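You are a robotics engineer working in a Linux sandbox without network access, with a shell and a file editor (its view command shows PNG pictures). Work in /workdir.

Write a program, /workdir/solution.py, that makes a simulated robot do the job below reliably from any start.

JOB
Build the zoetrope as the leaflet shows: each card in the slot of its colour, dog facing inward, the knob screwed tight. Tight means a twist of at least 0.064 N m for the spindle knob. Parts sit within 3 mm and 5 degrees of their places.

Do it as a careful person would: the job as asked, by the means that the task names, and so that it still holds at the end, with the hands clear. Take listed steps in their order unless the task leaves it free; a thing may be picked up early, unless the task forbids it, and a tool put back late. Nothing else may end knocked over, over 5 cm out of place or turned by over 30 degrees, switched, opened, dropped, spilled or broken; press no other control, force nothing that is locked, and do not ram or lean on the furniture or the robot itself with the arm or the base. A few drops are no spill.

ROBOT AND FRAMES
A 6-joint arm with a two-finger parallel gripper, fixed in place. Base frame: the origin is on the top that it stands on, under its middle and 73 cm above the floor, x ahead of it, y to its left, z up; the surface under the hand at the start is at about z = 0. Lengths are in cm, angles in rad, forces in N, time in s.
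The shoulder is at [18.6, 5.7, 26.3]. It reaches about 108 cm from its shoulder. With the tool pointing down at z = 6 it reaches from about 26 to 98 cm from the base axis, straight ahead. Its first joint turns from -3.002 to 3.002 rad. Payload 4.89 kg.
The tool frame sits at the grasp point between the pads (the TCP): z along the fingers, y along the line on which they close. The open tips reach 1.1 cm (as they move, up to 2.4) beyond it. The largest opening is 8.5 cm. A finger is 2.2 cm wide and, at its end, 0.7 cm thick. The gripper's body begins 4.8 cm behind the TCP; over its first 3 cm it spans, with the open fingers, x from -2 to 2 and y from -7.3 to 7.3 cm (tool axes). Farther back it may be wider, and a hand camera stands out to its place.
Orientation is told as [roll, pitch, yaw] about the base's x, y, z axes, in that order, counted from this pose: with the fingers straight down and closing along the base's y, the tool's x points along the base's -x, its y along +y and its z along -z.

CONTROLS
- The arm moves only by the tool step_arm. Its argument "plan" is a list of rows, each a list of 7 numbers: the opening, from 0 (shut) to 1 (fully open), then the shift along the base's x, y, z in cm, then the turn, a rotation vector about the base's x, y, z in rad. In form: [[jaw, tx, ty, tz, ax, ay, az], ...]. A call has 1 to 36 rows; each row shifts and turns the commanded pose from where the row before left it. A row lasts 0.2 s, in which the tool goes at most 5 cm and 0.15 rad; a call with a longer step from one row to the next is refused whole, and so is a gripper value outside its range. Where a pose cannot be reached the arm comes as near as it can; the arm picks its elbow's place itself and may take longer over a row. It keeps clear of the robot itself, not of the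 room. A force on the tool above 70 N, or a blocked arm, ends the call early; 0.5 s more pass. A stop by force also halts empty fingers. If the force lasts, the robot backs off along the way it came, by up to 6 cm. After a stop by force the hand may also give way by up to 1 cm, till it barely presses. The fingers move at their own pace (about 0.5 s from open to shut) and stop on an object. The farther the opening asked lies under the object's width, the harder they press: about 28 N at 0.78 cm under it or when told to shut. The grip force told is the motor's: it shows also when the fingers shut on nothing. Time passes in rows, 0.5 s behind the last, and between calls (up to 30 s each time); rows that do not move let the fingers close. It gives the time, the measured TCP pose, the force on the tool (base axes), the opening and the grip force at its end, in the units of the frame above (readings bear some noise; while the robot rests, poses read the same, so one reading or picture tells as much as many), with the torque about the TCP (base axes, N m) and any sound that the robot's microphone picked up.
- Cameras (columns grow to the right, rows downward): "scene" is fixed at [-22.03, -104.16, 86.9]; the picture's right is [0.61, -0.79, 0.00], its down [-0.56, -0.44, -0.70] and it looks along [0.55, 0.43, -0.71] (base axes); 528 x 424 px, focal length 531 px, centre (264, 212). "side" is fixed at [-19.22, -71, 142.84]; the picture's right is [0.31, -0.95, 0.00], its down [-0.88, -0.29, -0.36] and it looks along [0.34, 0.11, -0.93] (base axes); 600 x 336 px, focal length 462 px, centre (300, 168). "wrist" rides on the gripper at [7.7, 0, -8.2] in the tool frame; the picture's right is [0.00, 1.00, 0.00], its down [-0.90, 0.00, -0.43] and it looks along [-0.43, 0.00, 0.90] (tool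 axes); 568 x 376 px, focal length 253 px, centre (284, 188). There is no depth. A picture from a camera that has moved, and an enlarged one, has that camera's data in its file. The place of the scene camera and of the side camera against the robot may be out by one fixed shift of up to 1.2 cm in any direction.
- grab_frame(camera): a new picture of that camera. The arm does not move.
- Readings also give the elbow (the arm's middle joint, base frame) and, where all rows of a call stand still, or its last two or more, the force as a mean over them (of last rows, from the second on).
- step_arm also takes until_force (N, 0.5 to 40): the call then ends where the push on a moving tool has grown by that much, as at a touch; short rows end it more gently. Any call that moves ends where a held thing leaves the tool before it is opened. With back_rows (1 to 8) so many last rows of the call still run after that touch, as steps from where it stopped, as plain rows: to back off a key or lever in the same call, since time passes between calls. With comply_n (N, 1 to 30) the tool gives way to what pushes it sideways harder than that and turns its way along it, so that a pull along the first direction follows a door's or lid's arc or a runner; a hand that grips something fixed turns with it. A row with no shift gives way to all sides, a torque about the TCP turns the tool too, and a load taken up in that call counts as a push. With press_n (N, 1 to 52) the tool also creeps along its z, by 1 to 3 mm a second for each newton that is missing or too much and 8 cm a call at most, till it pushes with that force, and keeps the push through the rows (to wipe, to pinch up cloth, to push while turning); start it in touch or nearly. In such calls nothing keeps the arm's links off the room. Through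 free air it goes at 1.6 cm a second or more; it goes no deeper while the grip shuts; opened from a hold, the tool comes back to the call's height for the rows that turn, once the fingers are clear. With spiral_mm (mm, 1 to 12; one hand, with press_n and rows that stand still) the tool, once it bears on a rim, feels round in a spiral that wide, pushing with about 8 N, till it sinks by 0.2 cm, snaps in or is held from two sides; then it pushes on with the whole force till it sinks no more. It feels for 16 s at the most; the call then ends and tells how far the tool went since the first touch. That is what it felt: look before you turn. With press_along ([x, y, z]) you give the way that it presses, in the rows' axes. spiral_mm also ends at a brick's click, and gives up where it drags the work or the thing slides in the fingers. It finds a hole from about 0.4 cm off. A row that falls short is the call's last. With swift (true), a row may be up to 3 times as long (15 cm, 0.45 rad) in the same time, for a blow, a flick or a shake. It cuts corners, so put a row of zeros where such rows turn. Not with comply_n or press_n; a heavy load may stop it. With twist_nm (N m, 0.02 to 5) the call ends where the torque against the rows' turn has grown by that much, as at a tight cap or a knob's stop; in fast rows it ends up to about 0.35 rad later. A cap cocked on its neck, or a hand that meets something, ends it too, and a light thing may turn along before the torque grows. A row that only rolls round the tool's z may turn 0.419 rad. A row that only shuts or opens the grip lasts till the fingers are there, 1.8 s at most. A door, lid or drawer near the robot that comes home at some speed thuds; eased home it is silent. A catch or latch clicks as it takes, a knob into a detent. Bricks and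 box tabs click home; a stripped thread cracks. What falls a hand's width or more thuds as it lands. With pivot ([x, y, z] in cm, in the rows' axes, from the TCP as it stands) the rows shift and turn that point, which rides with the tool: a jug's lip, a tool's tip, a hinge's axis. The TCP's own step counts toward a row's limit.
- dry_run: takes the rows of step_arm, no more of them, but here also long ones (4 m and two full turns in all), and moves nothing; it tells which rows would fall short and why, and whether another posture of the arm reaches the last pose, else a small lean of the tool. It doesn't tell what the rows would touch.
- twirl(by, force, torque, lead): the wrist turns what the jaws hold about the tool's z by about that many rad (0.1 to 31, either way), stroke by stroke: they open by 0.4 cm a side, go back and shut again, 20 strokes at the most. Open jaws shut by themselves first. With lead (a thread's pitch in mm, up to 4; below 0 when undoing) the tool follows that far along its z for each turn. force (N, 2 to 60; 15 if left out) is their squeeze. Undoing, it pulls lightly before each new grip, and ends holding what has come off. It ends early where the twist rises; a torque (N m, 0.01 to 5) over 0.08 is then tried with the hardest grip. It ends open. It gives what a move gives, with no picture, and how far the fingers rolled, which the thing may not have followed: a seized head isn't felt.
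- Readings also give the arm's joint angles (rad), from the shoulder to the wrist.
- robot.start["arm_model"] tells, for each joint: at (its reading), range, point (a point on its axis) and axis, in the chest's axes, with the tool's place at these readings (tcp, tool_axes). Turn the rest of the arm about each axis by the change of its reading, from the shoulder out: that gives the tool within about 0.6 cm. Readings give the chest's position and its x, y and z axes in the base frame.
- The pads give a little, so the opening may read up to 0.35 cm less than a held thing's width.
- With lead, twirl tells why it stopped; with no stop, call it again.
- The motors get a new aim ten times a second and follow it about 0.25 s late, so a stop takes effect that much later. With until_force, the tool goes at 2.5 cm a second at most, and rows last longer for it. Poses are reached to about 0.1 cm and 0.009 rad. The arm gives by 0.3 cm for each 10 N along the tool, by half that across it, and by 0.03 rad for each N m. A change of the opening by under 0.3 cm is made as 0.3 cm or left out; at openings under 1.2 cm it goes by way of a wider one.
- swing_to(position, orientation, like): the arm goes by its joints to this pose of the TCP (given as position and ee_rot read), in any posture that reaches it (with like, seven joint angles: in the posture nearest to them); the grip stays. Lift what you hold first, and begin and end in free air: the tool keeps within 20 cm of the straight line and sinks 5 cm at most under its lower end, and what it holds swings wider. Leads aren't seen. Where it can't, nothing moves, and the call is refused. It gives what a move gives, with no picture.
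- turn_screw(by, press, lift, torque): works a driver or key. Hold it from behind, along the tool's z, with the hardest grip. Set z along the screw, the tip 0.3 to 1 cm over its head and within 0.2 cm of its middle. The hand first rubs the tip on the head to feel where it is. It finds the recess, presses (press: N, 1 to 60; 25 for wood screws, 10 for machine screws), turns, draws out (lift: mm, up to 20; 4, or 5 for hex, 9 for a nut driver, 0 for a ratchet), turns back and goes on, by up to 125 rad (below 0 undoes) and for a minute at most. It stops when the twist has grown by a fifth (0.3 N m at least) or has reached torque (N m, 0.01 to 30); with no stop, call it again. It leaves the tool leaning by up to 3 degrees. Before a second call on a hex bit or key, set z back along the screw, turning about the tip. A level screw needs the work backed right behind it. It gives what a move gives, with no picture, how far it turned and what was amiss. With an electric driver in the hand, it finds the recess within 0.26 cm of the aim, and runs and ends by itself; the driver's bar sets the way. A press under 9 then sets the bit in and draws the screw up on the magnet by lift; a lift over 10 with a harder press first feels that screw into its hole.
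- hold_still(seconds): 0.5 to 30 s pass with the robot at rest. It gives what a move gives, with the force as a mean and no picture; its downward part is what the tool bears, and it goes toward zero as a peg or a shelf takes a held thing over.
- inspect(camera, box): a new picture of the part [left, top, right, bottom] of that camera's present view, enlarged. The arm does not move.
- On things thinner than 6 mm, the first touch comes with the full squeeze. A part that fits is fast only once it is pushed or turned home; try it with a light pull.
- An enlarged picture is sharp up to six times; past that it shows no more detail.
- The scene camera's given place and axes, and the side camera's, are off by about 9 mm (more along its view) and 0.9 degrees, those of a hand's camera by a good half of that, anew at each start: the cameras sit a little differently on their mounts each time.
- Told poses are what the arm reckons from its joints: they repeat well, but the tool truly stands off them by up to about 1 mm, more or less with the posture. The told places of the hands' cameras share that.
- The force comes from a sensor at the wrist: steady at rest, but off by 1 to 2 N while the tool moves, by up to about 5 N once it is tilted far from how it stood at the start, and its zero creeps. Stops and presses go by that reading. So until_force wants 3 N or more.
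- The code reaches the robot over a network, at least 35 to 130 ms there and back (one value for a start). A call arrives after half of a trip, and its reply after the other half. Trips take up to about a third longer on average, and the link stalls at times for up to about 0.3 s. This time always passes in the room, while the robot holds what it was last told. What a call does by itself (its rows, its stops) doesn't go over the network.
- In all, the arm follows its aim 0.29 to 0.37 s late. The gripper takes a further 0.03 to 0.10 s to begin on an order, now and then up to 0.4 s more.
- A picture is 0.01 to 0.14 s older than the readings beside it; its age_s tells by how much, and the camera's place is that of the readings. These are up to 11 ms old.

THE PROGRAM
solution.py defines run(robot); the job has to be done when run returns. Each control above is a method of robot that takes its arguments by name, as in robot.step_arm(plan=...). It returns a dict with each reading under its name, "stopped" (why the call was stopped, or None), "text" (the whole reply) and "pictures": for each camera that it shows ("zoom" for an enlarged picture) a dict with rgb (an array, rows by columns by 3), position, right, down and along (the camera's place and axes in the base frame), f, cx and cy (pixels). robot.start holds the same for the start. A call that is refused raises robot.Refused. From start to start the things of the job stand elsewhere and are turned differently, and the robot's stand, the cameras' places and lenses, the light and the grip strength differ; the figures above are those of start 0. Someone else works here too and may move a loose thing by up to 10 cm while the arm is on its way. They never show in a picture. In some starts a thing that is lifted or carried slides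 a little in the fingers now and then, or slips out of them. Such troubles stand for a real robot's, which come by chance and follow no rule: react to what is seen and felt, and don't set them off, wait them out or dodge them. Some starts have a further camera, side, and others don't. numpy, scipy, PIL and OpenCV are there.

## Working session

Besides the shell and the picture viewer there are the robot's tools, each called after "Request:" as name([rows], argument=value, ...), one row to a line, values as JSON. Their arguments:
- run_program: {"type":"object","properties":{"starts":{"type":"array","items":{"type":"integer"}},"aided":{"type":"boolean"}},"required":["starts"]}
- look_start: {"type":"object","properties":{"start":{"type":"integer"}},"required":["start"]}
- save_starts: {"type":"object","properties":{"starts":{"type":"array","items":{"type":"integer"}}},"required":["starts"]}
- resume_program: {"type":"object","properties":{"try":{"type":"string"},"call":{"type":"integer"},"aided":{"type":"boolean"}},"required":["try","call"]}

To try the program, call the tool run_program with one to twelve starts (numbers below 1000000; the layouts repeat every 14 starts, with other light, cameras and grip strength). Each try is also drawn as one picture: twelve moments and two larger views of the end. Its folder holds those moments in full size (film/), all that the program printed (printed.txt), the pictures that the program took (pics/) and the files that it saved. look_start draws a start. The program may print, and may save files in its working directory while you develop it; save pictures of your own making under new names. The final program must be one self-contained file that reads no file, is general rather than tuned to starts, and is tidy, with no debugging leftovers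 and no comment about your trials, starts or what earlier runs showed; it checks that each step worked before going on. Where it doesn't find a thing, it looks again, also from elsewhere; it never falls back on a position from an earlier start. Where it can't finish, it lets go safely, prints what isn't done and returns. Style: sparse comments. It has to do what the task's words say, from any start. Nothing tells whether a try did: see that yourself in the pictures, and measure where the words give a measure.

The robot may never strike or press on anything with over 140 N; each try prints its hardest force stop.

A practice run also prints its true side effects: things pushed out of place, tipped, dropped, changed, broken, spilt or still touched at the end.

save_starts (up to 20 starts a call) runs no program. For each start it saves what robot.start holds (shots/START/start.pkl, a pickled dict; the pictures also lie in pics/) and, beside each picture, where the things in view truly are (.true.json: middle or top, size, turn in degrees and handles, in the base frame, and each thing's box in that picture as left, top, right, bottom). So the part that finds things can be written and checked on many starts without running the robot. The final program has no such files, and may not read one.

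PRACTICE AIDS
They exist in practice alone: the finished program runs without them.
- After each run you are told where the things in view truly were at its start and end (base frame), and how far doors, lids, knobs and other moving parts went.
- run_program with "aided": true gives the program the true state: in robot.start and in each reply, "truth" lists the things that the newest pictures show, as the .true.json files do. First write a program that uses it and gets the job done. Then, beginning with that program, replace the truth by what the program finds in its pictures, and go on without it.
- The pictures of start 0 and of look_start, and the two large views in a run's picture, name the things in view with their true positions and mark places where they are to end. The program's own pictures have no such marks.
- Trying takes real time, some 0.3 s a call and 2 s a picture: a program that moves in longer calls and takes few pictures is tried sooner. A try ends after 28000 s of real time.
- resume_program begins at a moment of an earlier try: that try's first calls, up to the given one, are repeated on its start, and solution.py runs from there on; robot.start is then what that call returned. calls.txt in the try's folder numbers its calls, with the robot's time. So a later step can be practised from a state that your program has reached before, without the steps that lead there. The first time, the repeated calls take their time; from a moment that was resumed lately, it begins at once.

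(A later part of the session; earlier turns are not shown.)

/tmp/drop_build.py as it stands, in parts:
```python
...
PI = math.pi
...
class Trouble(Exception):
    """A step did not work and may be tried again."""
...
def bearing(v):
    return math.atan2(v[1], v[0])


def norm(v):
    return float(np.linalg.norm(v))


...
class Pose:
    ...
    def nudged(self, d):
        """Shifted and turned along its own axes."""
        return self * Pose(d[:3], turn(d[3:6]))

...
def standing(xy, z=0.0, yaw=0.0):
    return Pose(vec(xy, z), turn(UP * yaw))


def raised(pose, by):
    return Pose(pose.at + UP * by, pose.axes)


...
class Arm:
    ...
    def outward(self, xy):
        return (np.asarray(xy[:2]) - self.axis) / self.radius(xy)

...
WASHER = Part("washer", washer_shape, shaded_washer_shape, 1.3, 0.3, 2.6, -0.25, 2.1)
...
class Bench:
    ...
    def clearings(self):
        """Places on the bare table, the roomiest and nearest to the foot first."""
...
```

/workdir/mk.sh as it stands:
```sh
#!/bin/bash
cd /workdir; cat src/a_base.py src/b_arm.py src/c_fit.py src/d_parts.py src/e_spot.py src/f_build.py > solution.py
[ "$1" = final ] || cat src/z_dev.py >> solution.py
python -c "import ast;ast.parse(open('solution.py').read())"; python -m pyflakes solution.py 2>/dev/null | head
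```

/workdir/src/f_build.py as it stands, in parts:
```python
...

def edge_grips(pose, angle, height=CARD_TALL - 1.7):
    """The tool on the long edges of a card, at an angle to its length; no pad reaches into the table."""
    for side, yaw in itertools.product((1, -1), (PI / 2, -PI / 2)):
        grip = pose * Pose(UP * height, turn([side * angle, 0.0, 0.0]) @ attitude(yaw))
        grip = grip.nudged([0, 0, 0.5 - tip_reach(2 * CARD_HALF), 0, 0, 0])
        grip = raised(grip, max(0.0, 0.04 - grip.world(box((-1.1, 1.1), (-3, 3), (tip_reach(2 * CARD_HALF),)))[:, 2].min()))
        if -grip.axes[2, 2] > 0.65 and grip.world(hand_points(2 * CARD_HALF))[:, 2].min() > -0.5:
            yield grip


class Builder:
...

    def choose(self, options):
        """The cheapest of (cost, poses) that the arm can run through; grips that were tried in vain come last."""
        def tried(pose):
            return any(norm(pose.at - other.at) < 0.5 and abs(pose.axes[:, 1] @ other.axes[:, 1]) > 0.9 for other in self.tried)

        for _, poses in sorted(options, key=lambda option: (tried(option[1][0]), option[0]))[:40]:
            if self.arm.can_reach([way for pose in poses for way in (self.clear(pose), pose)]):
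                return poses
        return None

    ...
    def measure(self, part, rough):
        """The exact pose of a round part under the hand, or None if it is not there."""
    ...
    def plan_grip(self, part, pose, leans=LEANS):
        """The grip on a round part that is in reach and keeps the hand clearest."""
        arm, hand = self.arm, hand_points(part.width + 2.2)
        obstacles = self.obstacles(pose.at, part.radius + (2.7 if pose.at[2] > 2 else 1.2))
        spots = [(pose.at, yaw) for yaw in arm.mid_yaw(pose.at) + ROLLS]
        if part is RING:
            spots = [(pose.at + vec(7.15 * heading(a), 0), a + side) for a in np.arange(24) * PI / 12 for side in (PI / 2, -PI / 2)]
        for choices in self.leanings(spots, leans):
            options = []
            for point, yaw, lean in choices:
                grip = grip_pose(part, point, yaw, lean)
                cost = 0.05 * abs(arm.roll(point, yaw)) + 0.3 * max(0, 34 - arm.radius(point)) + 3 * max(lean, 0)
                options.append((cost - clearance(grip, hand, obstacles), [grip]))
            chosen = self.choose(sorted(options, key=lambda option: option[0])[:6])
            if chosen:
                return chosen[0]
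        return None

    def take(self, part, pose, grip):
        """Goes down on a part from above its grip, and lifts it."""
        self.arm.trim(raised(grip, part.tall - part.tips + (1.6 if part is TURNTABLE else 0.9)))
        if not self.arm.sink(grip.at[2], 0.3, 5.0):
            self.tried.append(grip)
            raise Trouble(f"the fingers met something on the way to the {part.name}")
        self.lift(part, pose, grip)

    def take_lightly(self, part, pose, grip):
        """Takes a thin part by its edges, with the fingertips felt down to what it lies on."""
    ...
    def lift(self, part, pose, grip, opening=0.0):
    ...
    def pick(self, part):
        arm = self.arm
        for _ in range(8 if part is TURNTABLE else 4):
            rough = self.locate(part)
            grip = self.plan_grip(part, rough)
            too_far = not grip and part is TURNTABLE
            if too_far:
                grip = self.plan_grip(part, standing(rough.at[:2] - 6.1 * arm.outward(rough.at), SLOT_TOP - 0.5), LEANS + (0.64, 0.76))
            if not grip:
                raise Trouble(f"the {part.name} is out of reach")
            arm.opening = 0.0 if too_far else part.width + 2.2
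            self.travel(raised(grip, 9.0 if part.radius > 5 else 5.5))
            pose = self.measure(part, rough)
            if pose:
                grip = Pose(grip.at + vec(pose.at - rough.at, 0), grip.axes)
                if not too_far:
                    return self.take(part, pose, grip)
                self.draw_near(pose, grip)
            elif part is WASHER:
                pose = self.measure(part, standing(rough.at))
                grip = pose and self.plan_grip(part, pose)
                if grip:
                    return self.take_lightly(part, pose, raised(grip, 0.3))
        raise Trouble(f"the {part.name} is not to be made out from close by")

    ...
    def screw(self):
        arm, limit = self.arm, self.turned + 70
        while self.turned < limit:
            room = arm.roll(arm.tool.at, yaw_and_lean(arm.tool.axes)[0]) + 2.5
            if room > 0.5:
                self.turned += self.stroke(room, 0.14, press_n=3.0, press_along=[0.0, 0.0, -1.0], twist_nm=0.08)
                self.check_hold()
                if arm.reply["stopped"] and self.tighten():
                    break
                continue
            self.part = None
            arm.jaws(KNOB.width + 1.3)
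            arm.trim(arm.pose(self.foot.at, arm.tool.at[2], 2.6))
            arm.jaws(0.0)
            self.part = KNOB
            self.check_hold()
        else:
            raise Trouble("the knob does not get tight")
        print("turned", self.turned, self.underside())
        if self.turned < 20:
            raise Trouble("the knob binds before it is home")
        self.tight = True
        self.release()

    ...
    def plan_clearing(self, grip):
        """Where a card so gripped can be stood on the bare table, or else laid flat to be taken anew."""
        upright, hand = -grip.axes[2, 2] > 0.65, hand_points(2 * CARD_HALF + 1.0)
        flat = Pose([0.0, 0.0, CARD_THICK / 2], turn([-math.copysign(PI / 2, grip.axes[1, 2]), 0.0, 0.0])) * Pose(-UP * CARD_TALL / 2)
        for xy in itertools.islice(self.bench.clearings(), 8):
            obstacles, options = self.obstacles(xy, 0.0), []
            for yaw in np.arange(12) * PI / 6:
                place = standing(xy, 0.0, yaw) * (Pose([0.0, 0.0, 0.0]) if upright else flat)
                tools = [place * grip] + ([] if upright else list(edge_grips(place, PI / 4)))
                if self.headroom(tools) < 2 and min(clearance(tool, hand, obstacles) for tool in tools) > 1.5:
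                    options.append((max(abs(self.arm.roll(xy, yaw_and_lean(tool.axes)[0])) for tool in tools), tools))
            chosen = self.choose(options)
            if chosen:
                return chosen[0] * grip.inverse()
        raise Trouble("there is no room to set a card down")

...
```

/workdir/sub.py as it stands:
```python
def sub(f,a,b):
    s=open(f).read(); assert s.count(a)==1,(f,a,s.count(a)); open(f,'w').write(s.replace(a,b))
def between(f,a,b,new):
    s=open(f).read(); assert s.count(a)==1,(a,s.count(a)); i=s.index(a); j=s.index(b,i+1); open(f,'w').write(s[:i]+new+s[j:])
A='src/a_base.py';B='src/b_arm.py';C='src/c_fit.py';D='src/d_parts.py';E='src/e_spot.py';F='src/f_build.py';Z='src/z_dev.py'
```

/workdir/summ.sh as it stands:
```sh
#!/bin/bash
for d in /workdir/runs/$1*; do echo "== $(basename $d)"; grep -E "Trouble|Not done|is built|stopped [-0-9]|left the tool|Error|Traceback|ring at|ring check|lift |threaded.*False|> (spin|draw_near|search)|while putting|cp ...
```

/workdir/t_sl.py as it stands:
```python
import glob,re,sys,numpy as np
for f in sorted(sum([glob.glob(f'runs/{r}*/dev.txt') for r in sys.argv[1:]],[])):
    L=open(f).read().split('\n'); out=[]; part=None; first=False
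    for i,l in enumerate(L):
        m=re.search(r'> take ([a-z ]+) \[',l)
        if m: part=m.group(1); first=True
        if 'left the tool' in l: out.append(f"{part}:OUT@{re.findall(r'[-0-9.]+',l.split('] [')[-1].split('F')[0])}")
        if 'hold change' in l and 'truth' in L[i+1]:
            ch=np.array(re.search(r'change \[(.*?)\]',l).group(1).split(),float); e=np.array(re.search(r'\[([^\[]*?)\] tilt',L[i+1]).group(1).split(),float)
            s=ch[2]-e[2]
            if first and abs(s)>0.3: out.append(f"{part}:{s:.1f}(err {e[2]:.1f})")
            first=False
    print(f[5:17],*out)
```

View /tmp/a.png

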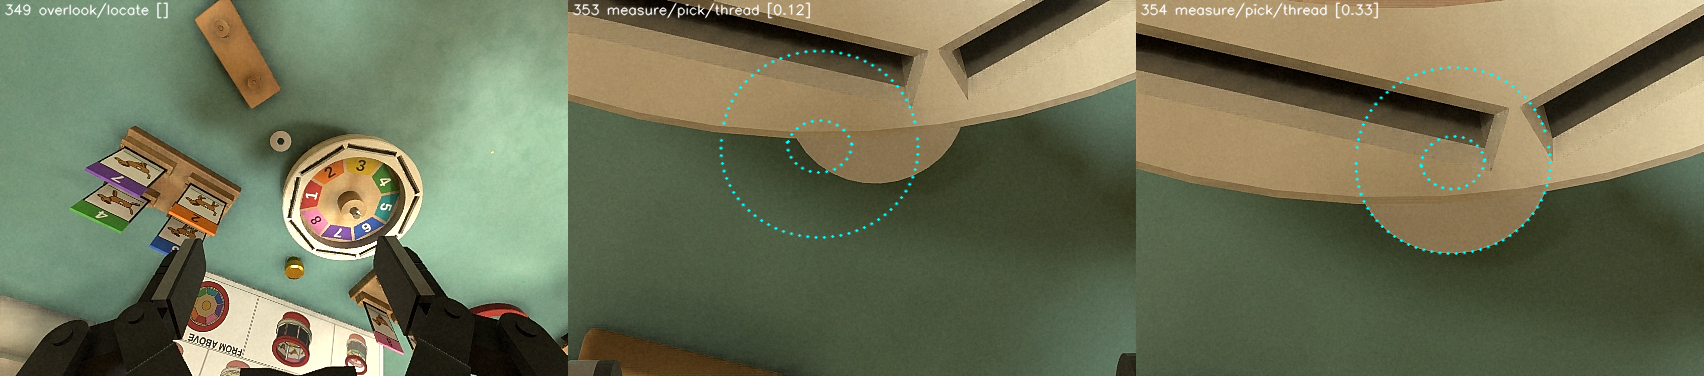

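View /tmp/b.png

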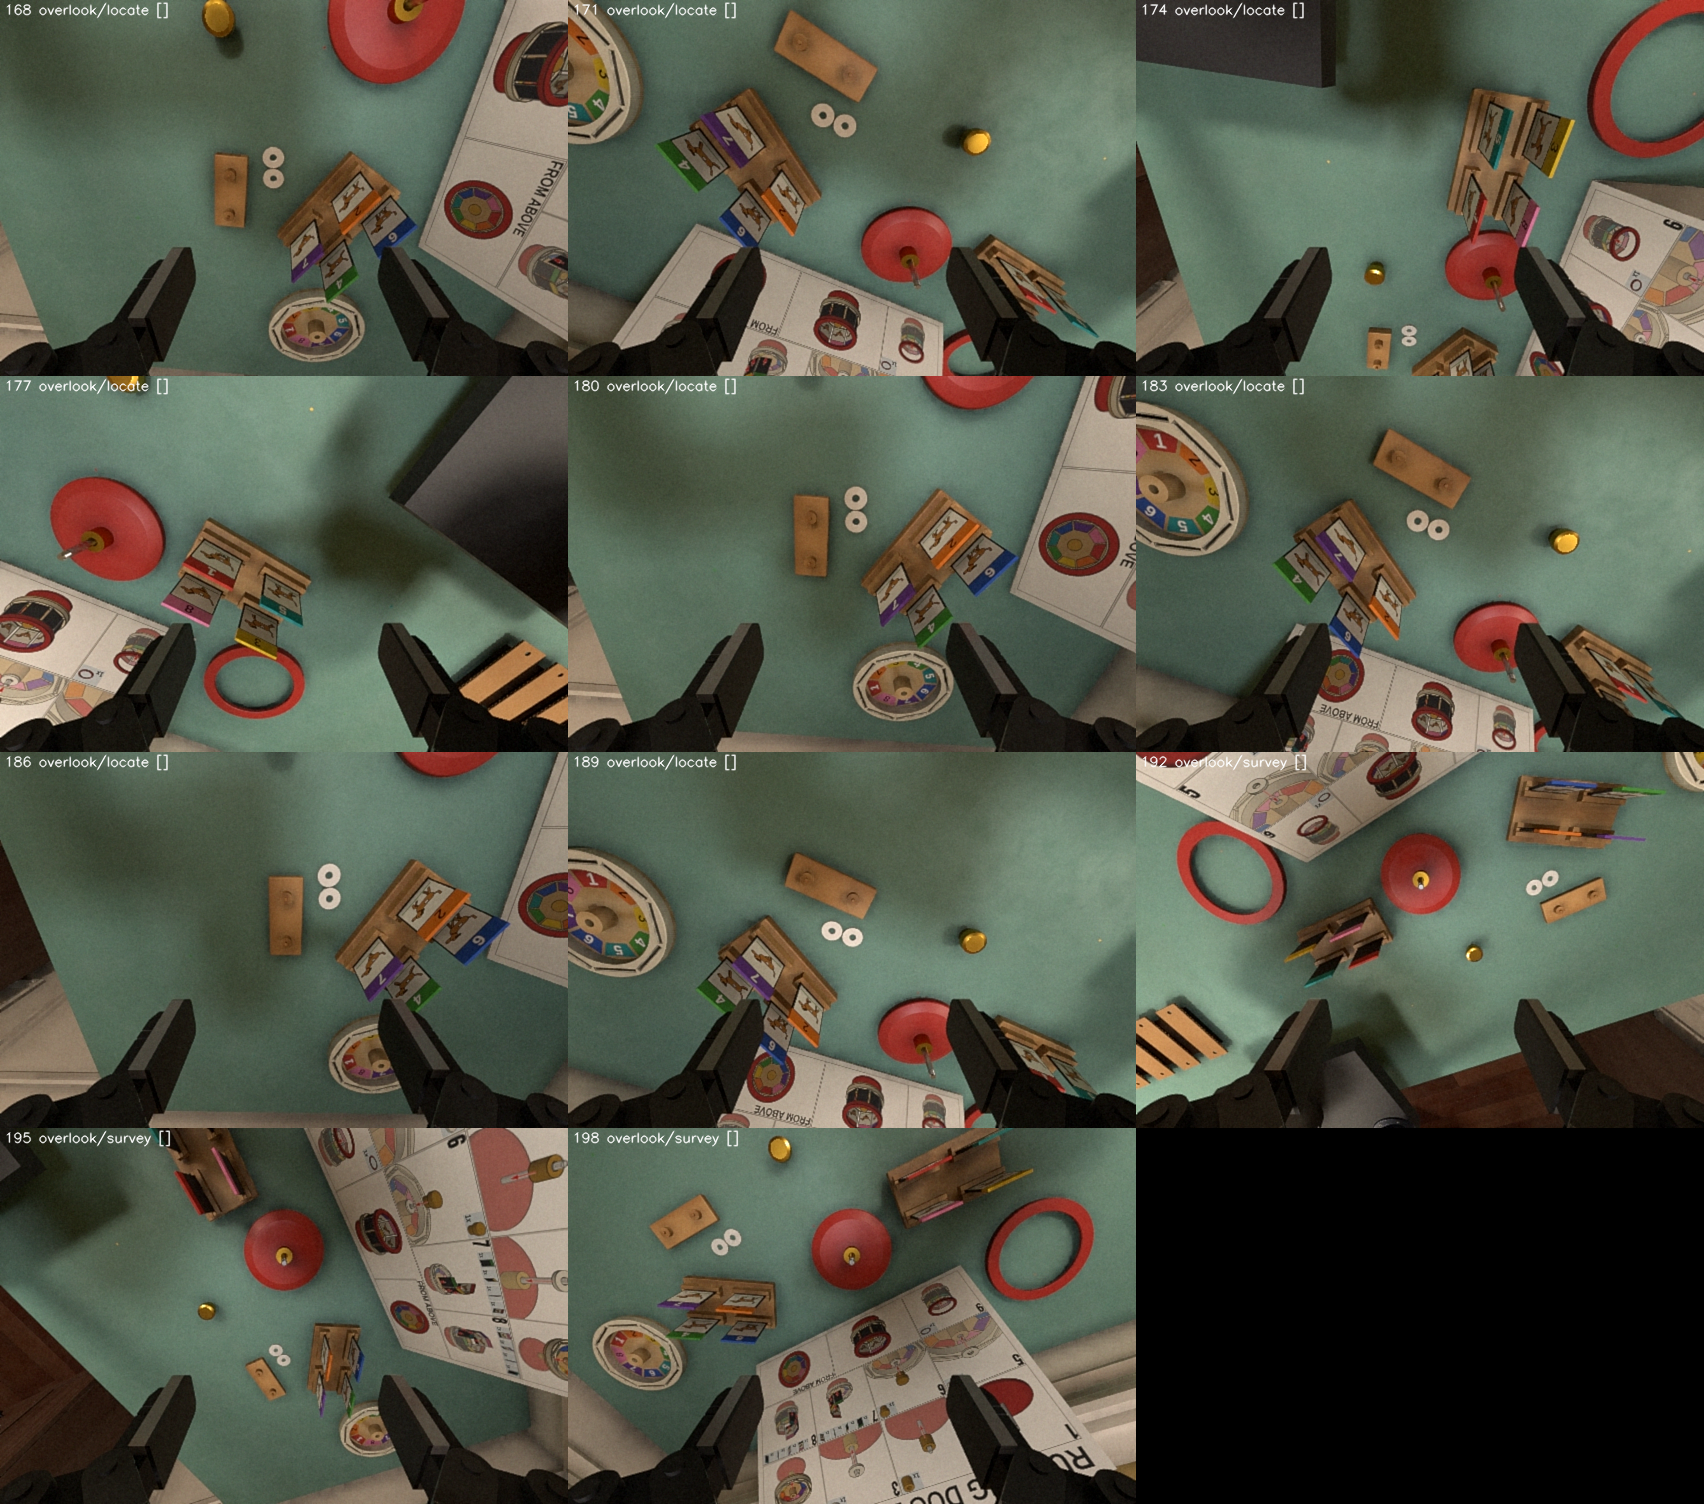

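```bash
cd /workdir; cat > /tmp/p.py <<'EOF'
from sub import *
sub(F, '''    def choose(self, options):
        """The cheapest of (cost, poses) that the arm can run through; grips that were tried in vain come last."""
        def tried(pose):
            return any(norm(pose.at - other.at) < 0.5 and abs(pose.axes[:, 1] @ other.axes[:, 1]) > 0.9 for other in self.tried)

        for _, poses in sorted(options, key=lambda option: (tried(option[1][0]), option[0]))[:40]:''',
'''    def choose(self, options, most=40):
        """The cheapest of (cost, poses) that the arm can run through; grips that were tried in vain come last."""
        def tried(pose):
            return any(norm(pose.at - other.at) < 0.5 and pose.axes[:, 1] @ other.axes[:, 1] > 0.9 for other in self.tried)

        for _, poses in sorted(options, key=lambda option: (tried(option[1][0]), option[0]))[:most]:''')
sub(F, "chosen = self.choose(sorted(options, key=lambda option: option[0])[:6])", "chosen = self.choose(options, 6)")
sub(F, '''            self.tried.append(grip)
            raise Trouble(f"the fingers met something on the way to the {part.name}")
        self.lift(part, pose, grip)''', '''            self.tried += either_way(grip)
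            raise Trouble(f"the fingers met something on the way to the {part.name}")
        self.lift(part, pose, grip)''')
sub(F, '''        self.tried.append(grip)
        arm.opening = part.width + 1.0''', '''        self.tried += either_way(grip)
        arm.opening = part.width + 1.0''')
sub(F, '''def edge_grips(''', '''def either_way(grip):
    return [grip, grip.nudged([0, 0, 0, 0, 0, PI])]


def edge_grips(''')
sub(F, '''            elif part is WASHER:
                pose = self.measure(part, standing(rough.at))
                grip = pose and self.plan_grip(part, pose)
                if grip:
                    return self.take_lightly(part, pose, raised(grip, 0.3))
''', '''                continue
            pose = part is WASHER and self.measure(part, standing(rough.at))
            low_grip = pose and self.plan_grip(part, pose)
            if low_grip:
                return self.take_lightly(part, pose, raised(low_grip, 0.3))
            self.tried.append(grip)
''')
sub(F, '''        for xy in itertools.islice(self.bench.clearings(), 8):''',
'''        for xy in itertools.islice((xy for xy in self.bench.clearings() if abs(bearing(self.arm.outward(xy))) < 1.75), 8):''')
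EOF
python /tmp/p.py 2>&1 || PYTHONPATH=/workdir python /tmp/p.py; ./mk.sh; grep -n "def pick" -A 30 src/f_build.py
```

```text
347:    def pick(self, part):
348-        arm = self.arm
349-        for _ in range(8 if part is TURNTABLE else 4):
350-            rough = self.locate(part)
351-            grip = self.plan_grip(part, rough)
352-            too_far = not grip and part is TURNTABLE
353-            if too_far:
354-                grip = self.plan_grip(part, standing(rough.at[:2] - 6.1 * arm.outward(rough.at), SLOT_TOP - 0.5), LEANS + (0.64, 0.76))
355-            if not grip:
356-                raise Trouble(f"the {part.name} is out of reach")
357-            arm.opening = 0.0 if too_far else part.width + 2.2
358-            self.travel(raised(grip, 9.0 if part.radius > 5 else 5.5))
359-            pose = self.measure(part, rough)
360-            if pose:
361-                grip = Pose(grip.at + vec(pose.at - rough.at, 0), grip.axes)
362-                if not too_far:
363-                    return self.take(part, pose, grip)
364-                self.draw_near(pose, grip)
365-                continue
366-            pose = part is WASHER and self.measure(part, standing(rough.at))
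367-            low_grip = pose and self.plan_grip(part, pose)
368-            if low_grip:
369-                return self.take_lightly(part, pose, raised(low_grip, 0.3))
370-            self.tried.append(grip)
371-        raise Trouble(f"the {part.name} is not to be made out from close by")
372-
373-    def draw_near(self, pose, over_rim):
374-        """Slides the turntable toward the robot, the clearest way, with the fingertips pressed on its rim."""
375-        arm, obstacles = self.arm, self.obstacles(pose.at, TURNTABLE.radius + 1.2)
376-        bodies = np.vstack([hand_points(0.0), over_rim.local(pose.world(drum(TURNTABLE.radius, 0.0, 0.0)))])
377-        ways = [vec(-4.0 * heading(bearing(arm.outward(pose.at)) + a), 0) for a in sorted(np.linspace(-1.35, 1.35, 9), key=abs)]
```

Request:
run_program(starts=[72,73,74,75,76,77,78,79,80,81,82,83], aided=true)

```text
start 72: the program ran to its end; ended at 1188 s after 812 calls; force stops 0; side effects: none; picture: runs/042_start72/film.png
truly, at the start (base frame, cm): zoetrope foot middle [51.8, -19.1, 4.1], turned -39.0 degrees; picture card middle [49.6, -0.8, 5.5], turned -59.0 degrees; picture card middle [68.0, -24.5, 5.5], turned -39.0 degrees; picture card middle [49.8, 8.6, 5.5], turned -59.0 degrees; picture card middle [77.4, -25.7, 5.5], turned -39.0 degrees; picture card middle [45.5, 6.1, 5.5], turned -59.0 degrees; picture card middle [71.1, -20.6, 5.5], turned -39.0 degrees; picture card middle [74.2, -29.6, 5.5], turned -39.0 degrees; picture card middle [53.9, 1.8, 5.5], turned -59.0 degrees; slotted turntable middle [90.3, -39.2, 1.4], turned 166.0 degrees; rim ring middle [29.2, 17.0, 0.7], turned 136.0 degrees; bearing collar middle [57.4, -5.3, 0.9], turned -129.0 degrees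; nylon washer middle [44.4, -35.2, 2.3], turned 154.0 degrees; nylon washer middle [49.4, -37.6, 2.3], turned 154.0 degrees; spindle knob middle [63.8, -13.0, 1.2], turned 37.0 degrees; card rack middle [49.7, 3.9, 1.5], turned -59.0 degrees
truly, at the end (base frame, cm): zoetrope foot middle [51.8, -19.1, 4.1], turned -42.0 degrees; picture card middle [48.5, -25.0, 8.6], turned 151.0 degrees; picture card middle [45.3, -20.9, 8.6], turned 106.0 degrees; picture card middle [45.9, -15.7, 8.6], turned 61.0 degrees; picture card middle [49.9, -12.6, 8.6], turned 16.0 degrees; picture card middle [55.1, -13.2, 8.6], turned -29.0 degrees; picture card middle [58.4, -17.2, 8.6], turned -74.0 degrees; picture card middle [57.8, -22.3, 8.6], turned -119.0 degrees; picture card middle [53.7, -25.6, 8.6], turned -164.0 degrees; slotted turntable middle [51.8, -19.1, 5.5], turned 151.0 degrees; rim ring middle [51.7, -18.9, 12.3], turned 112.0 degrees; bearing collar middle [51.9, -19.1, 2.9], turned 78.0 degrees; spindle knob middle [51.8, -19.1, 8.5], turned 136.0 degrees; peg block middle [46.9, -36.4, 1.3], turned -26.0 degrees; card rack middle [72.7, -25.1, 1.5], turned -39.0 degrees; card rack middle [49.7, 3.9, 1.5], turned -59.0 degrees
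The zoetrope is built.

start 73: the program ran to its end; ended at 1040 s after 723 calls; force stops 0; side effects: none; picture: runs/042_start73/film.png
truly, at the start (base frame, cm): zoetrope foot middle [12.8, -57.1, 4.1], turned 100.0 degrees; picture card middle [32.7, -44.8, 5.5], turned -97.0 degrees; picture card middle [32.0, -72.7, 5.5], turned -77.0 degrees; picture card middle [38.6, -37.4, 5.5], turned -97.0 degrees; picture card middle [38.7, -79.3, 5.5], turned -77.0 degrees; picture card middle [33.6, -36.8, 5.5], turned -97.0 degrees; picture card middle [36.9, -71.6, 5.5], turned -77.0 degrees; picture card middle [33.8, -80.5, 5.5], turned -77.0 degrees; picture card middle [37.7, -45.4, 5.5], turned -97.0 degrees; slotted turntable middle [15.7, -91.9, 1.4], turned 37.0 degrees; rim ring middle [42.8, -17.2, 0.7], turned 55.0 degrees; bearing collar middle [32.7, -58.7, 0.9], turned -113.0 degrees; nylon washer middle [21.3, -69.5, 2.3], turned 75.0 degrees; nylon washer middle [19.8, -74.9, 2.3], turned 75.0 degrees; spindle knob middle [25.0, -38.0, 1.2], turned -55.0 degrees; card rack middle [35.6, -41.1, 1.5], turned -97.0 degrees
truly, at the end (base frame, cm): zoetrope foot middle [12.8, -57.2, 4.1], turned 98.0 degrees; picture card middle [9.4, -51.3, 8.6], turned 30.0 degrees; picture card middle [14.5, -50.6, 8.6], turned -15.0 degrees; picture card middle [18.7, -53.7, 8.6], turned -60.0 degrees; picture card middle [19.4, -58.8, 8.6], turned -105.0 degrees; picture card middle [16.3, -63.0, 8.6], turned -150.0 degrees; picture card middle [11.1, -63.7, 8.6], turned 165.0 degrees; picture card middle [7.0, -60.6, 8.6], turned 120.0 degrees; picture card middle [6.3, -55.5, 8.6], turned 75.0 degrees; slotted turntable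 middle [12.9, -57.1, 5.5], turned 30.0 degrees; rim ring middle [12.9, -57.1, 12.3], turned 3.0 degrees; bearing collar middle [12.9, -57.2, 2.9], turned -153.0 degrees; nylon washer middle [12.9, -57.1, 3.9], turned 61.0 degrees; nylon washer middle [12.8, -57.1, 7.0], turned 61.0 degrees; spindle knob middle [12.8, -57.2, 8.5], turned 26.0 degrees; peg block middle [20.6, -72.2, 1.3], turned -105.0 degrees
The zoetrope is built.

start 74: the program ran to its end; ended at 1105 s after 778 calls; force stops 0; side effects: none; picture: runs/042_start74/film.png
truly, at the start (base frame, cm): zoetrope foot middle [56.7, -14.7, 4.1], turned -78.0 degrees; picture card middle [40.8, -1.5, 5.5], turned -21.0 degrees; picture card middle [71.3, -23.8, 5.5], turned -29.0 degrees; picture card middle [35.0, 6.0, 5.5], turned -21.0 degrees; picture card middle [80.7, -23.3, 5.5], turned -29.0 degrees; picture card middle [33.3, 1.3, 5.5], turned -21.0 degrees; picture card middle [73.7, -19.4, 5.5], turned -29.0 degrees; picture card middle [78.3, -27.7, 5.5], turned -29.0 degrees; picture card middle [42.5, 3.2, 5.5], turned -21.0 degrees; slotted turntable middle [89.4, -44.3, 1.4], turned -74.0 degrees; rim ring middle [23.7, 15.5, 0.7], turned 52.0 degrees; bearing collar middle [71.9, -11.2, 0.9], turned -49.0 degrees; nylon washer middle [56.8, -37.2, 2.3], turned 135.0 degrees; nylon washer middle [60.8, -41.1, 2.3], turned 135.0 degrees; spindle knob middle [50.0, 10.5, 1.2], turned 114.0 degrees; card rack middle [37.9, 2.2, 1.5], turned -21.0 degrees
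truly, at the end (base frame, cm): zoetrope foot middle [56.8, -14.7, 4.1], turned -80.0 degrees; picture card middle [62.3, -10.9, 8.6], turned -55.0 degrees; picture card middle [63.5, -15.9, 8.6], turned -100.0 degrees; picture card middle [60.6, -20.3, 8.6], turned -145.0 degrees; picture card middle [55.5, -21.4, 8.6], turned 170.0 degrees; picture card middle [51.1, -18.6, 8.6], turned 125.0 degrees; picture card middle [50.1, -13.6, 8.6], turned 80.0 degrees; picture card middle [52.9, -9.1, 8.6], turned 35.0 degrees; picture card middle [57.9, -8.1, 8.6], turned -10.0 degrees; slotted turntable middle [56.8, -14.7, 5.5], turned -55.0 degrees; rim ring middle [56.8, -14.8, 12.3], turned 67.0 degrees; bearing collar middle [56.8, -14.6, 2.9], turned -131.0 degrees; nylon washer middle [56.8, -14.7, 3.9], turned 151.0 degrees; nylon washer middle [56.7, -14.7, 7.0], turned 154.0 degrees; spindle knob middle [56.8, -14.7, 8.5], turned -144.0 degrees; card rack middle [76.0, -23.6, 1.5], turned -30.0 degrees
The zoetrope is built.

start 75: the program ran to its end; ended at 1060 s after 749 calls; force stops 0; side effects: none; picture: runs/042_start75/film.png
truly, at the start (base frame, cm): zoetrope foot middle [16.0, -54.8, 4.1], turned -55.0 degrees; picture card middle [29.3, -42.8, 5.5], turned -93.0 degrees; picture card middle [29.8, -70.2, 5.5], turned -93.0 degrees; picture card middle [34.7, -35.1, 5.5], turned -93.0 degrees; picture card middle [34.4, -78.4, 5.5], turned -93.0 degrees; picture card middle [29.7, -34.8, 5.5], turned -93.0 degrees; picture card middle [34.8, -70.4, 5.5], turned -93.0 degrees; picture card middle [29.5, -78.2, 5.5], turned -93.0 degrees; picture card middle [34.3, -43.1, 5.5], turned -93.0 degrees; slotted turntable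 middle [14.7, -96.6, 1.4], turned -53.0 degrees; rim ring middle [31.8, -17.6, 0.7], turned -143.0 degrees; bearing collar middle [31.0, -62.7, 0.9], turned 107.0 degrees; nylon washer middle [21.4, -72.4, 2.3], turned 93.0 degrees; nylon washer middle [21.7, -78.0, 2.3], turned 93.0 degrees; spindle knob middle [31.7, -53.6, 1.2], turned -14.0 degrees
truly, at the end (base frame, cm): zoetrope foot middle [14.7, -60.6, 4.1], turned -58.0 degrees; picture card middle [20.7, -57.3, 8.6], turned -60.0 degrees; picture card middle [21.2, -62.4, 8.6], turned -105.0 degrees; picture card middle [18.1, -66.5, 8.6], turned -150.0 degrees; picture card middle [13.0, -67.2, 8.6], turned 165.0 degrees; picture card middle [8.8, -64.0, 8.6], turned 120.0 degrees; picture card middle [8.1, -58.9, 8.6], turned 75.0 degrees; picture card middle [11.4, -54.7, 8.6], turned 30.0 degrees; picture card middle [16.6, -54.1, 8.6], turned -15.0 degrees; slotted turntable middle [14.7, -60.6, 5.5], turned -60.0 degrees; rim ring middle [14.7, -60.7, 12.3], turned -177.0 degrees; nylon washer middle [14.7, -60.6, 7.0], turned 33.0 degrees; spindle knob middle [14.7, -60.6, 8.5], turned -18.0 degrees; peg block middle [21.5, -75.2, 1.3], turned -87.0 degrees; card rack middle [32.2, -74.3, 1.5], turned -93.0 degrees; card rack middle [31.9, -38.9, 1.5], turned -93.0 degrees
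The zoetrope is built.

start 76: the program ran to its end; ended at 1032 s after 738 calls; force stops 0; side effects: none; picture: runs/042_start76/film.png
truly, at the start (base frame, cm): zoetrope foot middle [31.0, -61.8, 4.1], turned -16.0 degrees; picture card middle [25.0, -40.2, 5.5], turned -106.0 degrees; picture card middle [34.5, -76.5, 5.5], turned -93.0 degrees; picture card middle [32.1, -33.9, 5.5], turned -106.0 degrees; picture card middle [39.0, -84.8, 5.5], turned -93.0 degrees; picture card middle [27.3, -32.5, 5.5], turned -106.0 degrees; picture card middle [39.5, -76.8, 5.5], turned -93.0 degrees; picture card middle [34.0, -84.5, 5.5], turned -93.0 degrees; picture card middle [29.8, -41.6, 5.5], turned -106.0 degrees; slotted turntable middle [16.8, -96.1, 1.4], turned 114.0 degrees; rim ring middle [45.2, -24.8, 0.7], turned -87.0 degrees; bearing collar middle [16.2, -57.8, 0.9], turned -48.0 degrees; nylon washer middle [15.9, -73.8, 2.3], turned 96.0 degrees; nylon washer middle [16.4, -79.4, 2.3], turned 96.0 degrees; spindle knob middle [11.2, -50.8, 1.2], turned 149.0 degrees; card rack middle [28.6, -37.1, 1.5], turned -106.0 degrees
truly, at the end (base frame, cm): zoetrope foot middle [31.0, -61.8, 4.1], turned -20.0 degrees; picture card middle [25.3, -65.5, 8.6], turned 123.0 degrees; picture card middle [24.3, -60.4, 8.6], turned 78.0 degrees; picture card middle [27.3, -56.1, 8.6], turned 33.0 degrees; picture card middle [32.4, -55.2, 8.6], turned -12.0 degrees; picture card middle [36.6, -58.1, 8.6], turned -57.0 degrees; picture card middle [37.6, -63.3, 8.6], turned -102.0 degrees; picture card middle [34.7, -67.5, 8.6], turned -147.0 degrees; picture card middle [29.6, -68.5, 8.6], turned 168.0 degrees; slotted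 turntable middle [31.0, -61.8, 5.5], turned 123.0 degrees; rim ring middle [31.0, -61.8, 12.3], turned -118.0 degrees; bearing collar middle [31.0, -61.8, 2.9], turned -38.0 degrees; nylon washer middle [31.0, -61.8, 3.9], turned 105.0 degrees; nylon washer middle [31.0, -61.8, 7.0], turned 121.0 degrees; spindle knob middle [31.0, -61.8, 8.5], turned -47.0 degrees; leaflet middle [54.2, -69.8, 13.3], turned -86.0 degrees
The zoetrope is built.

start 77: the program ran to its end; ended at 1077 s after 793 calls; force stops 0; side effects: none; picture: runs/042_start77/film.png
truly, at the start (base frame, cm): zoetrope foot middle [57.0, -30.3, 4.1], turned 54.0 degrees; picture card middle [54.7, -13.7, 5.5], turned -46.0 degrees; picture card middle [76.4, -33.3, 5.5], turned -43.0 degrees; picture card middle [52.7, -4.5, 5.5], turned -46.0 degrees; picture card middle [85.6, -35.1, 5.5], turned -43.0 degrees; picture card middle [49.2, -8.0, 5.5], turned -46.0 degrees; picture card middle [79.8, -29.6, 5.5], turned -43.0 degrees; picture card middle [82.2, -38.7, 5.5], turned -43.0 degrees; picture card middle [58.3, -10.2, 5.5], turned -46.0 degrees; slotted turntable middle [92.6, -53.9, 1.4], turned -22.0 degrees; rim ring middle [43.9, 16.7, 0.7], turned 167.0 degrees; bearing collar middle [47.7, -15.3, 0.9], turned -8.0 degrees; nylon washer middle [64.9, -39.7, 2.3], turned 116.0 degrees; nylon washer middle [67.4, -44.7, 2.3], turned 116.0 degrees; spindle knob middle [32.6, -14.2, 1.2], turned 13.0 degrees; card rack middle [53.7, -9.1, 1.5], turned -46.0 degrees
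truly, at the end (base frame, cm): zoetrope foot middle [57.1, -30.3, 4.1], turned 49.0 degrees; picture card middle [60.9, -24.7, 8.6], turned -34.0 degrees; picture card middle [63.8, -29.0, 8.6], turned -79.0 degrees; picture card middle [62.8, -34.1, 8.6], turned -124.0 degrees; picture card middle [58.5, -37.0, 8.6], turned -169.0 degrees; picture card middle [53.4, -36.0, 8.6], turned 146.0 degrees; picture card middle [50.4, -31.7, 8.6], turned 101.0 degrees; picture card middle [51.4, -26.6, 8.6], turned 56.0 degrees; picture card middle [55.8, -23.7, 8.6], turned 11.0 degrees; slotted turntable middle [57.1, -30.3, 5.5], turned -34.0 degrees; rim ring middle [57.2, -30.4, 12.3], turned 109.0 degrees; nylon washer middle [57.1, -30.3, 3.9], turned -63.0 degrees; nylon washer middle [57.1, -30.3, 7.0], turned 90.0 degrees; spindle knob middle [57.1, -30.3, 8.5], turned 167.0 degrees; peg block middle [66.1, -42.2, 1.3], turned -64.0 degrees; card rack middle [80.9, -34.3, 1.5], turned -43.0 degrees
The zoetrope is built.

start 78: the program ran to its end; ended at 1065 s after 797 calls; force stops 0; side effects: none; picture: runs/042_start78/film.png
truly, at the start (base frame, cm): zoetrope foot middle [11.7, -62.2, 4.1], turned -109.0 degrees; picture card middle [29.5, -45.3, 5.5], turned -92.0 degrees; picture card middle [32.4, -73.0, 5.5], turned -122.0 degrees; picture card middle [34.8, -37.5, 5.5], turned -92.0 degrees; picture card middle [32.5, -82.4, 5.5], turned -122.0 degrees; picture card middle [29.8, -37.3, 5.5], turned -92.0 degrees; picture card middle [36.7, -75.6, 5.5], turned -122.0 degrees; picture card middle [28.2, -79.8, 5.5], turned -122.0 degrees; picture card middle [34.5, -45.5, 5.5], turned -92.0 degrees; slotted turntable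 middle [22.8, -99.3, 1.4], turned -124.0 degrees; rim ring middle [36.5, -19.6, 0.7], turned 9.0 degrees; bearing collar middle [3.9, -41.8, 0.9], turned 28.0 degrees; nylon washer middle [11.8, -77.7, 2.3], turned 85.0 degrees; nylon washer middle [11.3, -83.3, 2.3], turned 85.0 degrees; spindle knob middle [23.6, -61.1, 1.2], turned 88.0 degrees; peg block middle [11.5, -80.5, 1.3], turned -95.0 degrees
truly, at the end (base frame, cm): zoetrope foot middle [11.8, -62.2, 4.1], turned -112.0 degrees; picture card middle [16.6, -67.0, 8.6], turned -134.0 degrees; picture card middle [11.9, -69.0, 8.6], turned -179.0 degrees; picture card middle [6.9, -67.0, 8.6], turned 136.0 degrees; picture card middle [4.9, -62.3, 8.6], turned 91.0 degrees; picture card middle [6.8, -57.5, 8.6], turned 46.0 degrees; picture card middle [11.6, -55.4, 8.6], turned 1.0 degrees; picture card middle [16.5, -57.3, 8.6], turned -44.0 degrees; picture card middle [18.4, -62.1, 8.6], turned -89.0 degrees; slotted turntable middle [11.7, -62.2, 5.5], turned -134.0 degrees; rim ring middle [11.6, -62.1, 12.3], turned -60.0 degrees; bearing collar middle [11.8, -62.2, 2.9], turned -32.0 degrees; nylon washer middle [11.7, -62.2, 3.9], turned 81.0 degrees; nylon washer middle [11.7, -62.2, 7.0], turned 82.0 degrees; spindle knob middle [11.8, -62.2, 8.5], turned -59.0 degrees; peg block middle [11.5, -80.5, 1.3], turned -95.0 degrees
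The zoetrope is built.

start 79: the program ran to its end; ended at 1084 s after 738 calls; force stops 0; side effects: none; picture: runs/042_start79/film.png
truly, at the start (base frame, cm): zoetrope foot middle [18.7, -50.2, 4.1], turned 157.0 degrees; picture card middle [24.3, -33.6, 5.5], turned -91.0 degrees; picture card middle [33.0, -65.3, 5.5], turned -92.0 degrees; picture card middle [29.4, -25.8, 5.5], turned -91.0 degrees; picture card middle [37.8, -73.4, 5.5], turned -92.0 degrees; picture card middle [24.4, -25.6, 5.5], turned -91.0 degrees; picture card middle [38.0, -65.4, 5.5], turned -92.0 degrees; picture card middle [32.8, -73.3, 5.5], turned -92.0 degrees; picture card middle [29.3, -33.8, 5.5], turned -91.0 degrees; slotted turntable middle [10.5, -91.0, 1.4], turned 47.0 degrees; rim ring middle [10.8, -29.1, 0.7], turned 3.0 degrees; bearing collar middle [21.5, -64.3, 0.9], turned 163.0 degrees; nylon washer middle [13.4, -62.7, 2.3], turned 95.0 degrees; nylon washer middle [13.9, -68.2, 2.3], turned 95.0 degrees; spindle knob middle [37.4, -24.8, 1.2], turned -60.0 degrees; peg block middle [13.6, -65.4, 1.3], turned -85.0 degrees
truly, at the end (base frame, cm): zoetrope foot middle [18.7, -50.2, 4.1], turned 153.0 degrees; picture card middle [24.5, -53.6, 8.6], turned -121.0 degrees; picture card middle [20.4, -56.7, 8.6], turned -166.0 degrees; picture card middle [15.2, -55.9, 8.6], turned 149.0 degrees; picture card middle [12.2, -51.7, 8.6], turned 104.0 degrees; picture card middle [12.9, -46.6, 8.6], turned 59.0 degrees; picture card middle [17.1, -43.5, 8.6], turned 14.0 degrees; picture card middle [22.2, -44.3, 8.6], turned -31.0 degrees; picture card middle [25.4, -48.5, 8.6], turned -76.0 degrees; slotted turntable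 middle [18.8, -50.1, 5.5], turned -121.0 degrees; rim ring middle [18.8, -50.1, 12.4], turned -58.0 degrees; bearing collar middle [18.7, -50.2, 2.9], turned -164.0 degrees; nylon washer middle [18.7, -50.1, 3.9], turned 82.0 degrees; nylon washer middle [18.8, -50.1, 7.0], turned 74.0 degrees; spindle knob middle [18.7, -50.2, 8.5], turned 131.0 degrees; peg block middle [13.6, -65.4, 1.3], turned -85.0 degrees
The zoetrope is built.

start 80: the program ran to its end; ended at 1114 s after 775 calls; force stops 0; side effects: none; picture: runs/042_start80/film.png
truly, at the start (base frame, cm): zoetrope foot middle [35.7, -44.2, 4.1], turned 175.0 degrees; picture card middle [29.5, -31.7, 5.5], turned -90.0 degrees; picture card middle [34.8, -62.1, 5.5], turned -120.0 degrees; picture card middle [34.5, -23.8, 5.5], turned -90.0 degrees; picture card middle [35.2, -71.5, 5.5], turned -120.0 degrees; picture card middle [29.5, -23.7, 5.5], turned -90.0 degrees; picture card middle [39.2, -64.6, 5.5], turned -120.0 degrees; picture card middle [30.9, -69.1, 5.5], turned -120.0 degrees; picture card middle [34.5, -31.8, 5.5], turned -90.0 degrees; slotted turntable middle [36.6, -88.9, 1.4], turned 113.0 degrees; rim ring middle [48.6, -16.9, 0.7], turned 87.0 degrees; bearing collar middle [23.2, -27.0, 0.9], turned 13.0 degrees; nylon washer middle [21.0, -62.8, 2.3], turned 91.0 degrees; nylon washer middle [21.1, -68.4, 2.3], turned 91.0 degrees; spindle knob middle [19.3, -47.2, 1.2], turned -45.0 degrees; peg block middle [21.1, -65.6, 1.3], turned -89.0 degrees
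truly, at the end (base frame, cm): zoetrope foot middle [35.8, -44.3, 4.1], turned 171.0 degrees; picture card middle [29.7, -47.3, 8.6], turned 117.0 degrees; picture card middle [29.3, -42.1, 8.6], turned 72.0 degrees; picture card middle [32.7, -38.1, 8.6], turned 27.0 degrees; picture card middle [37.9, -37.8, 8.6], turned -18.0 degrees; picture card middle [41.8, -41.2, 8.6], turned -63.0 degrees; picture card middle [42.2, -46.3, 8.6], turned -108.0 degrees; picture card middle [38.8, -50.3, 8.6], turned -153.0 degrees; picture card middle [33.7, -50.7, 8.6], turned 162.0 degrees; slotted turntable middle [35.8, -44.2, 5.5], turned 117.0 degrees; rim ring middle [35.9, -44.2, 12.3], turned 31.0 degrees; bearing collar middle [35.8, -44.3, 2.9], turned -103.0 degrees; nylon washer middle [35.8, -44.2, 7.0], turned 85.0 degrees; spindle knob middle [35.8, -44.3, 8.5], turned 134.0 degrees; leaflet middle [56.3, -49.2, 13.3], turned -86.0 degrees; card rack middle [32.0, -27.7, 1.5], turned -91.0 degrees
The zoetrope is built.

start 81: the program ran to its end; ended at 1050 s after 814 calls; force stops 0; side effects: none; picture: runs/042_start81/film.png
truly, at the start (base frame, cm): zoetrope foot middle [16.3, -49.6, 4.1], turned 99.0 degrees; picture card middle [37.2, -47.6, 5.5], turned -94.0 degrees; picture card middle [36.4, -69.8, 5.5], turned -97.0 degrees; picture card middle [42.7, -40.0, 5.5], turned -94.0 degrees; picture card middle [40.4, -78.4, 5.5], turned -97.0 degrees; picture card middle [37.7, -39.6, 5.5], turned -94.0 degrees; picture card middle [41.4, -70.4, 5.5], turned -97.0 degrees; picture card middle [35.5, -77.8, 5.5], turned -97.0 degrees; picture card middle [42.2, -47.9, 5.5], turned -94.0 degrees; slotted turntable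 middle [20.8, -98.5, 1.4], turned -175.0 degrees; rim ring middle [51.5, -21.9, 0.7], turned -132.0 degrees; bearing collar middle [23.2, -64.0, 0.9], turned -110.0 degrees; nylon washer middle [10.4, -72.1, 2.3], turned 85.0 degrees; nylon washer middle [9.9, -77.7, 2.3], turned 85.0 degrees; spindle knob middle [27.5, -37.4, 1.2], turned -151.0 degrees
truly, at the end (base frame, cm): zoetrope foot middle [16.3, -49.6, 4.1], turned 95.0 degrees; picture card middle [11.8, -54.7, 8.6], turned 139.0 degrees; picture card middle [9.5, -50.0, 8.6], turned 94.0 degrees; picture card middle [11.1, -45.1, 8.6], turned 49.0 degrees; picture card middle [15.7, -42.8, 8.6], turned 4.0 degrees; picture card middle [20.7, -44.4, 8.6], turned -41.0 degrees; picture card middle [23.1, -49.0, 8.6], turned -86.0 degrees; picture card middle [21.4, -54.0, 8.6], turned -131.0 degrees; picture card middle [16.7, -56.4, 8.6], turned -176.0 degrees; slotted turntable middle [16.3, -49.5, 5.5], turned 139.0 degrees; rim ring middle [16.2, -49.6, 12.3], turned 149.0 degrees; bearing collar middle [16.3, -49.6, 2.9], turned -120.0 degrees; nylon washer middle [16.2, -49.6, 3.9], turned 108.0 degrees; nylon washer middle [16.3, -49.5, 7.0], turned 84.0 degrees; spindle knob middle [16.3, -49.6, 8.5], turned -24.0 degrees; peg block middle [10.2, -74.9, 1.3], turned -95.0 degrees
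The zoetrope is built.

start 82: the program ran to its end; ended at 1011 s after 778 calls; force stops 0; side effects: none; picture: runs/042_start82/film.png
truly, at the start (base frame, cm): zoetrope foot middle [50.8, -31.4, 4.1], turned -49.0 degrees; picture card middle [44.1, -14.5, 5.5], turned -14.0 degrees; picture card middle [67.8, -25.0, 5.5], turned -50.0 degrees; picture card middle [37.6, -7.7, 5.5], turned -14.0 degrees; picture card middle [76.8, -27.8, 5.5], turned -50.0 degrees; picture card middle [36.3, -12.5, 5.5], turned -14.0 degrees; picture card middle [71.7, -21.7, 5.5], turned -50.0 degrees; picture card middle [73.0, -31.1, 5.5], turned -50.0 degrees; picture card middle [45.3, -9.7, 5.5], turned -14.0 degrees; slotted turntable middle [94.5, -46.1, 1.4], turned 64.0 degrees; rim ring middle [25.9, 7.9, 0.7], turned -79.0 degrees; bearing collar middle [34.9, -26.9, 0.9], turned -1.0 degrees; nylon washer middle [65.4, -38.7, 2.3], turned 127.0 degrees; nylon washer middle [68.8, -43.1, 2.3], turned 127.0 degrees; spindle knob middle [50.9, -5.3, 1.2], turned 123.0 degrees
truly, at the end (base frame, cm): zoetrope foot middle [50.8, -31.4, 4.1], turned -55.0 degrees; picture card middle [46.0, -26.6, 8.6], turned 45.0 degrees; picture card middle [50.8, -24.6, 8.6], turned 0.0 degrees; picture card middle [55.6, -26.6, 8.6], turned -45.0 degrees; picture card middle [57.6, -31.3, 8.6], turned -90.0 degrees; picture card middle [55.7, -36.2, 8.6], turned -135.0 degrees; picture card middle [50.9, -38.2, 8.6], turned -180.0 degrees; picture card middle [46.0, -36.2, 8.6], turned 135.0 degrees; picture card middle [44.1, -31.4, 8.6], turned 90.0 degrees; slotted turntable middle [50.8, -31.4, 5.5], turned 45.0 degrees; rim ring middle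 [50.8, -31.4, 12.3], turned -175.0 degrees; bearing collar middle [50.8, -31.4, 2.9], turned 14.0 degrees; nylon washer middle [50.8, -31.4, 3.9], turned 117.0 degrees; nylon washer middle [50.8, -31.4, 7.0], turned 117.0 degrees; spindle knob middle [50.8, -31.4, 8.5], turned -131.0 degrees; peg block middle [67.1, -40.9, 1.3], turned -53.0 degrees
The zoetrope is built.

start 83: the program ran to its end; ended at 1110 s after 864 calls; force stops 0; side effects: none; picture: runs/042_start83/film.png
truly, at the start (base frame, cm): zoetrope foot middle [64.4, -28.7, 4.1], turned -179.0 degrees; picture card middle [59.7, -10.0, 5.5], turned -50.0 degrees; picture card middle [80.8, -33.6, 5.5], turned -51.0 degrees; picture card middle [58.4, -0.6, 5.5], turned -50.0 degrees; picture card middle [89.7, -36.7, 5.5], turned -51.0 degrees; picture card middle [54.6, -3.8, 5.5], turned -50.0 degrees; picture card middle [84.7, -30.5, 5.5], turned -51.0 degrees; picture card middle [85.8, -39.8, 5.5], turned -51.0 degrees; picture card middle [63.5, -6.8, 5.5], turned -50.0 degrees; slotted turntable middle [96.4, -51.4, 1.4], turned -137.0 degrees; rim ring middle [44.0, 10.4, 0.7], turned -41.0 degrees; bearing collar middle [57.5, -18.8, 0.9], turned -140.0 degrees; nylon washer middle [71.3, -44.1, 2.3], turned 105.0 degrees; nylon washer middle [72.7, -49.5, 2.3], turned 105.0 degrees; spindle knob middle [74.1, -17.4, 1.2], turned 41.0 degrees; peg block middle [72.0, -46.8, 1.3], turned -75.0 degrees
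truly, at the end (base frame, cm): zoetrope foot middle [64.5, -28.8, 4.1], turned 178.0 degrees; picture card middle [70.7, -31.7, 8.6], turned -116.0 degrees; picture card middle [66.7, -35.2, 8.6], turned -161.0 degrees; picture card middle [61.6, -34.8, 8.6], turned 154.0 degrees; picture card middle [58.1, -30.9, 8.6], turned 109.0 degrees; picture card middle [58.4, -25.8, 8.6], turned 64.0 degrees; picture card middle [62.3, -22.3, 8.6], turned 19.0 degrees; picture card middle [67.5, -22.6, 8.6], turned -26.0 degrees; picture card middle [70.9, -26.5, 8.6], turned -71.0 degrees; slotted turntable middle [64.5, -28.8, 5.5], turned -116.0 degrees; rim ring middle [64.4, -28.8, 12.3], turned -65.0 degrees; nylon washer middle [64.5, -28.8, 3.9], turned 143.0 degrees; nylon washer middle [64.5, -28.7, 7.0], turned 144.0 degrees; spindle knob middle [64.5, -28.8, 8.5], turned 123.0 degrees; peg block middle [72.0, -46.8, 1.3], turned -75.0 degrees; card rack middle [85.2, -35.2, 1.5], turned -52.0 degrees
The zoetrope is built.
```

```bash
cd /workdir; ./summ.sh 042 150 | grep -v -E "twists|cpu|lift |is built|ring at|ring check|card check" | cut -c1-170 | head -70; python t_sl.py 042 | tail -30
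```

```text
== 042_start72
[386 602s]   the red card stopped 1.2 cm above its seat
[406 629s]   the red card stopped 1.1 cm above its seat
[418 647s]   the red card stopped 1.1 cm above its seat
== 042_start73
[211 251s]   the washer stopped 1.2 cm above its seat
== 042_start74
[420 622s]  > search yellow card
[467 683s]   the yellow card stopped 0.9 cm above its seat
[482 703s]   the yellow card stopped 1.2 cm above its seat
== 042_start75
[15 20s] Trouble with the foot: the foot has moved
[114 133s] Trouble with the collar: it slipped out of the fingers
[121 140s]    NOTE after collar | bearing collar [14.7, -60.7, 2.9] 0
[236 272s]   the washer stopped 1.3 cm above its seat
[254 293s]   the washer stopped 1.2 cm above its seat
== 042_start76
[330 495s]  > search red card
== 042_start77
[593 816s]  > spin 5
== 042_start78
[732 984s]   the pink card stopped 1.0 cm above its seat
== 042_start79
[507 772s]  > spin 4
== 042_start80
[348 539s]    ! ['stopped in row 5: the held thing left the tool; the commanded pose is '] [29.43, -31.66, 19.03] F [-0.3, -0.2, -0.1] w 0.0
[348 539s] Trouble with the red card: it slipped out of the fingers
== 042_start81
[182 184s] Trouble with the turntable: the jaws shut to 1.88 cm, which is not the turntable
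[192 198s]    threaded turntable False
== 042_start82
== 042_start83
[201 169s]  > draw_near [ 96.39 -51.3    0.01] [ 90.61 -47.61   5.08]
[598 760s]   the green card stopped 1.0 cm above its seat
[614 782s]   the green card stopped 0.9 cm above its seat
[628 801s]   the green card stopped 1.1 cm above its seat
042_start72/
042_start73/ pink card:2.4(err -0.1)
042_start74/
042_start75/ blue card:0.6(err 0.1)
042_start76/ pink card:0.5(err 0.0)
042_start77/
042_start78/
042_start79/ ring:0.7(err 0.1)
042_start80/ turntable:0.4(err -0.0) red card:OUT@['29.43', '-31.66', '19.03']
042_start81/
042_start82/ turntable:0.5(err -0.2) orange card:1.1(err 0.0)
042_start83/
```

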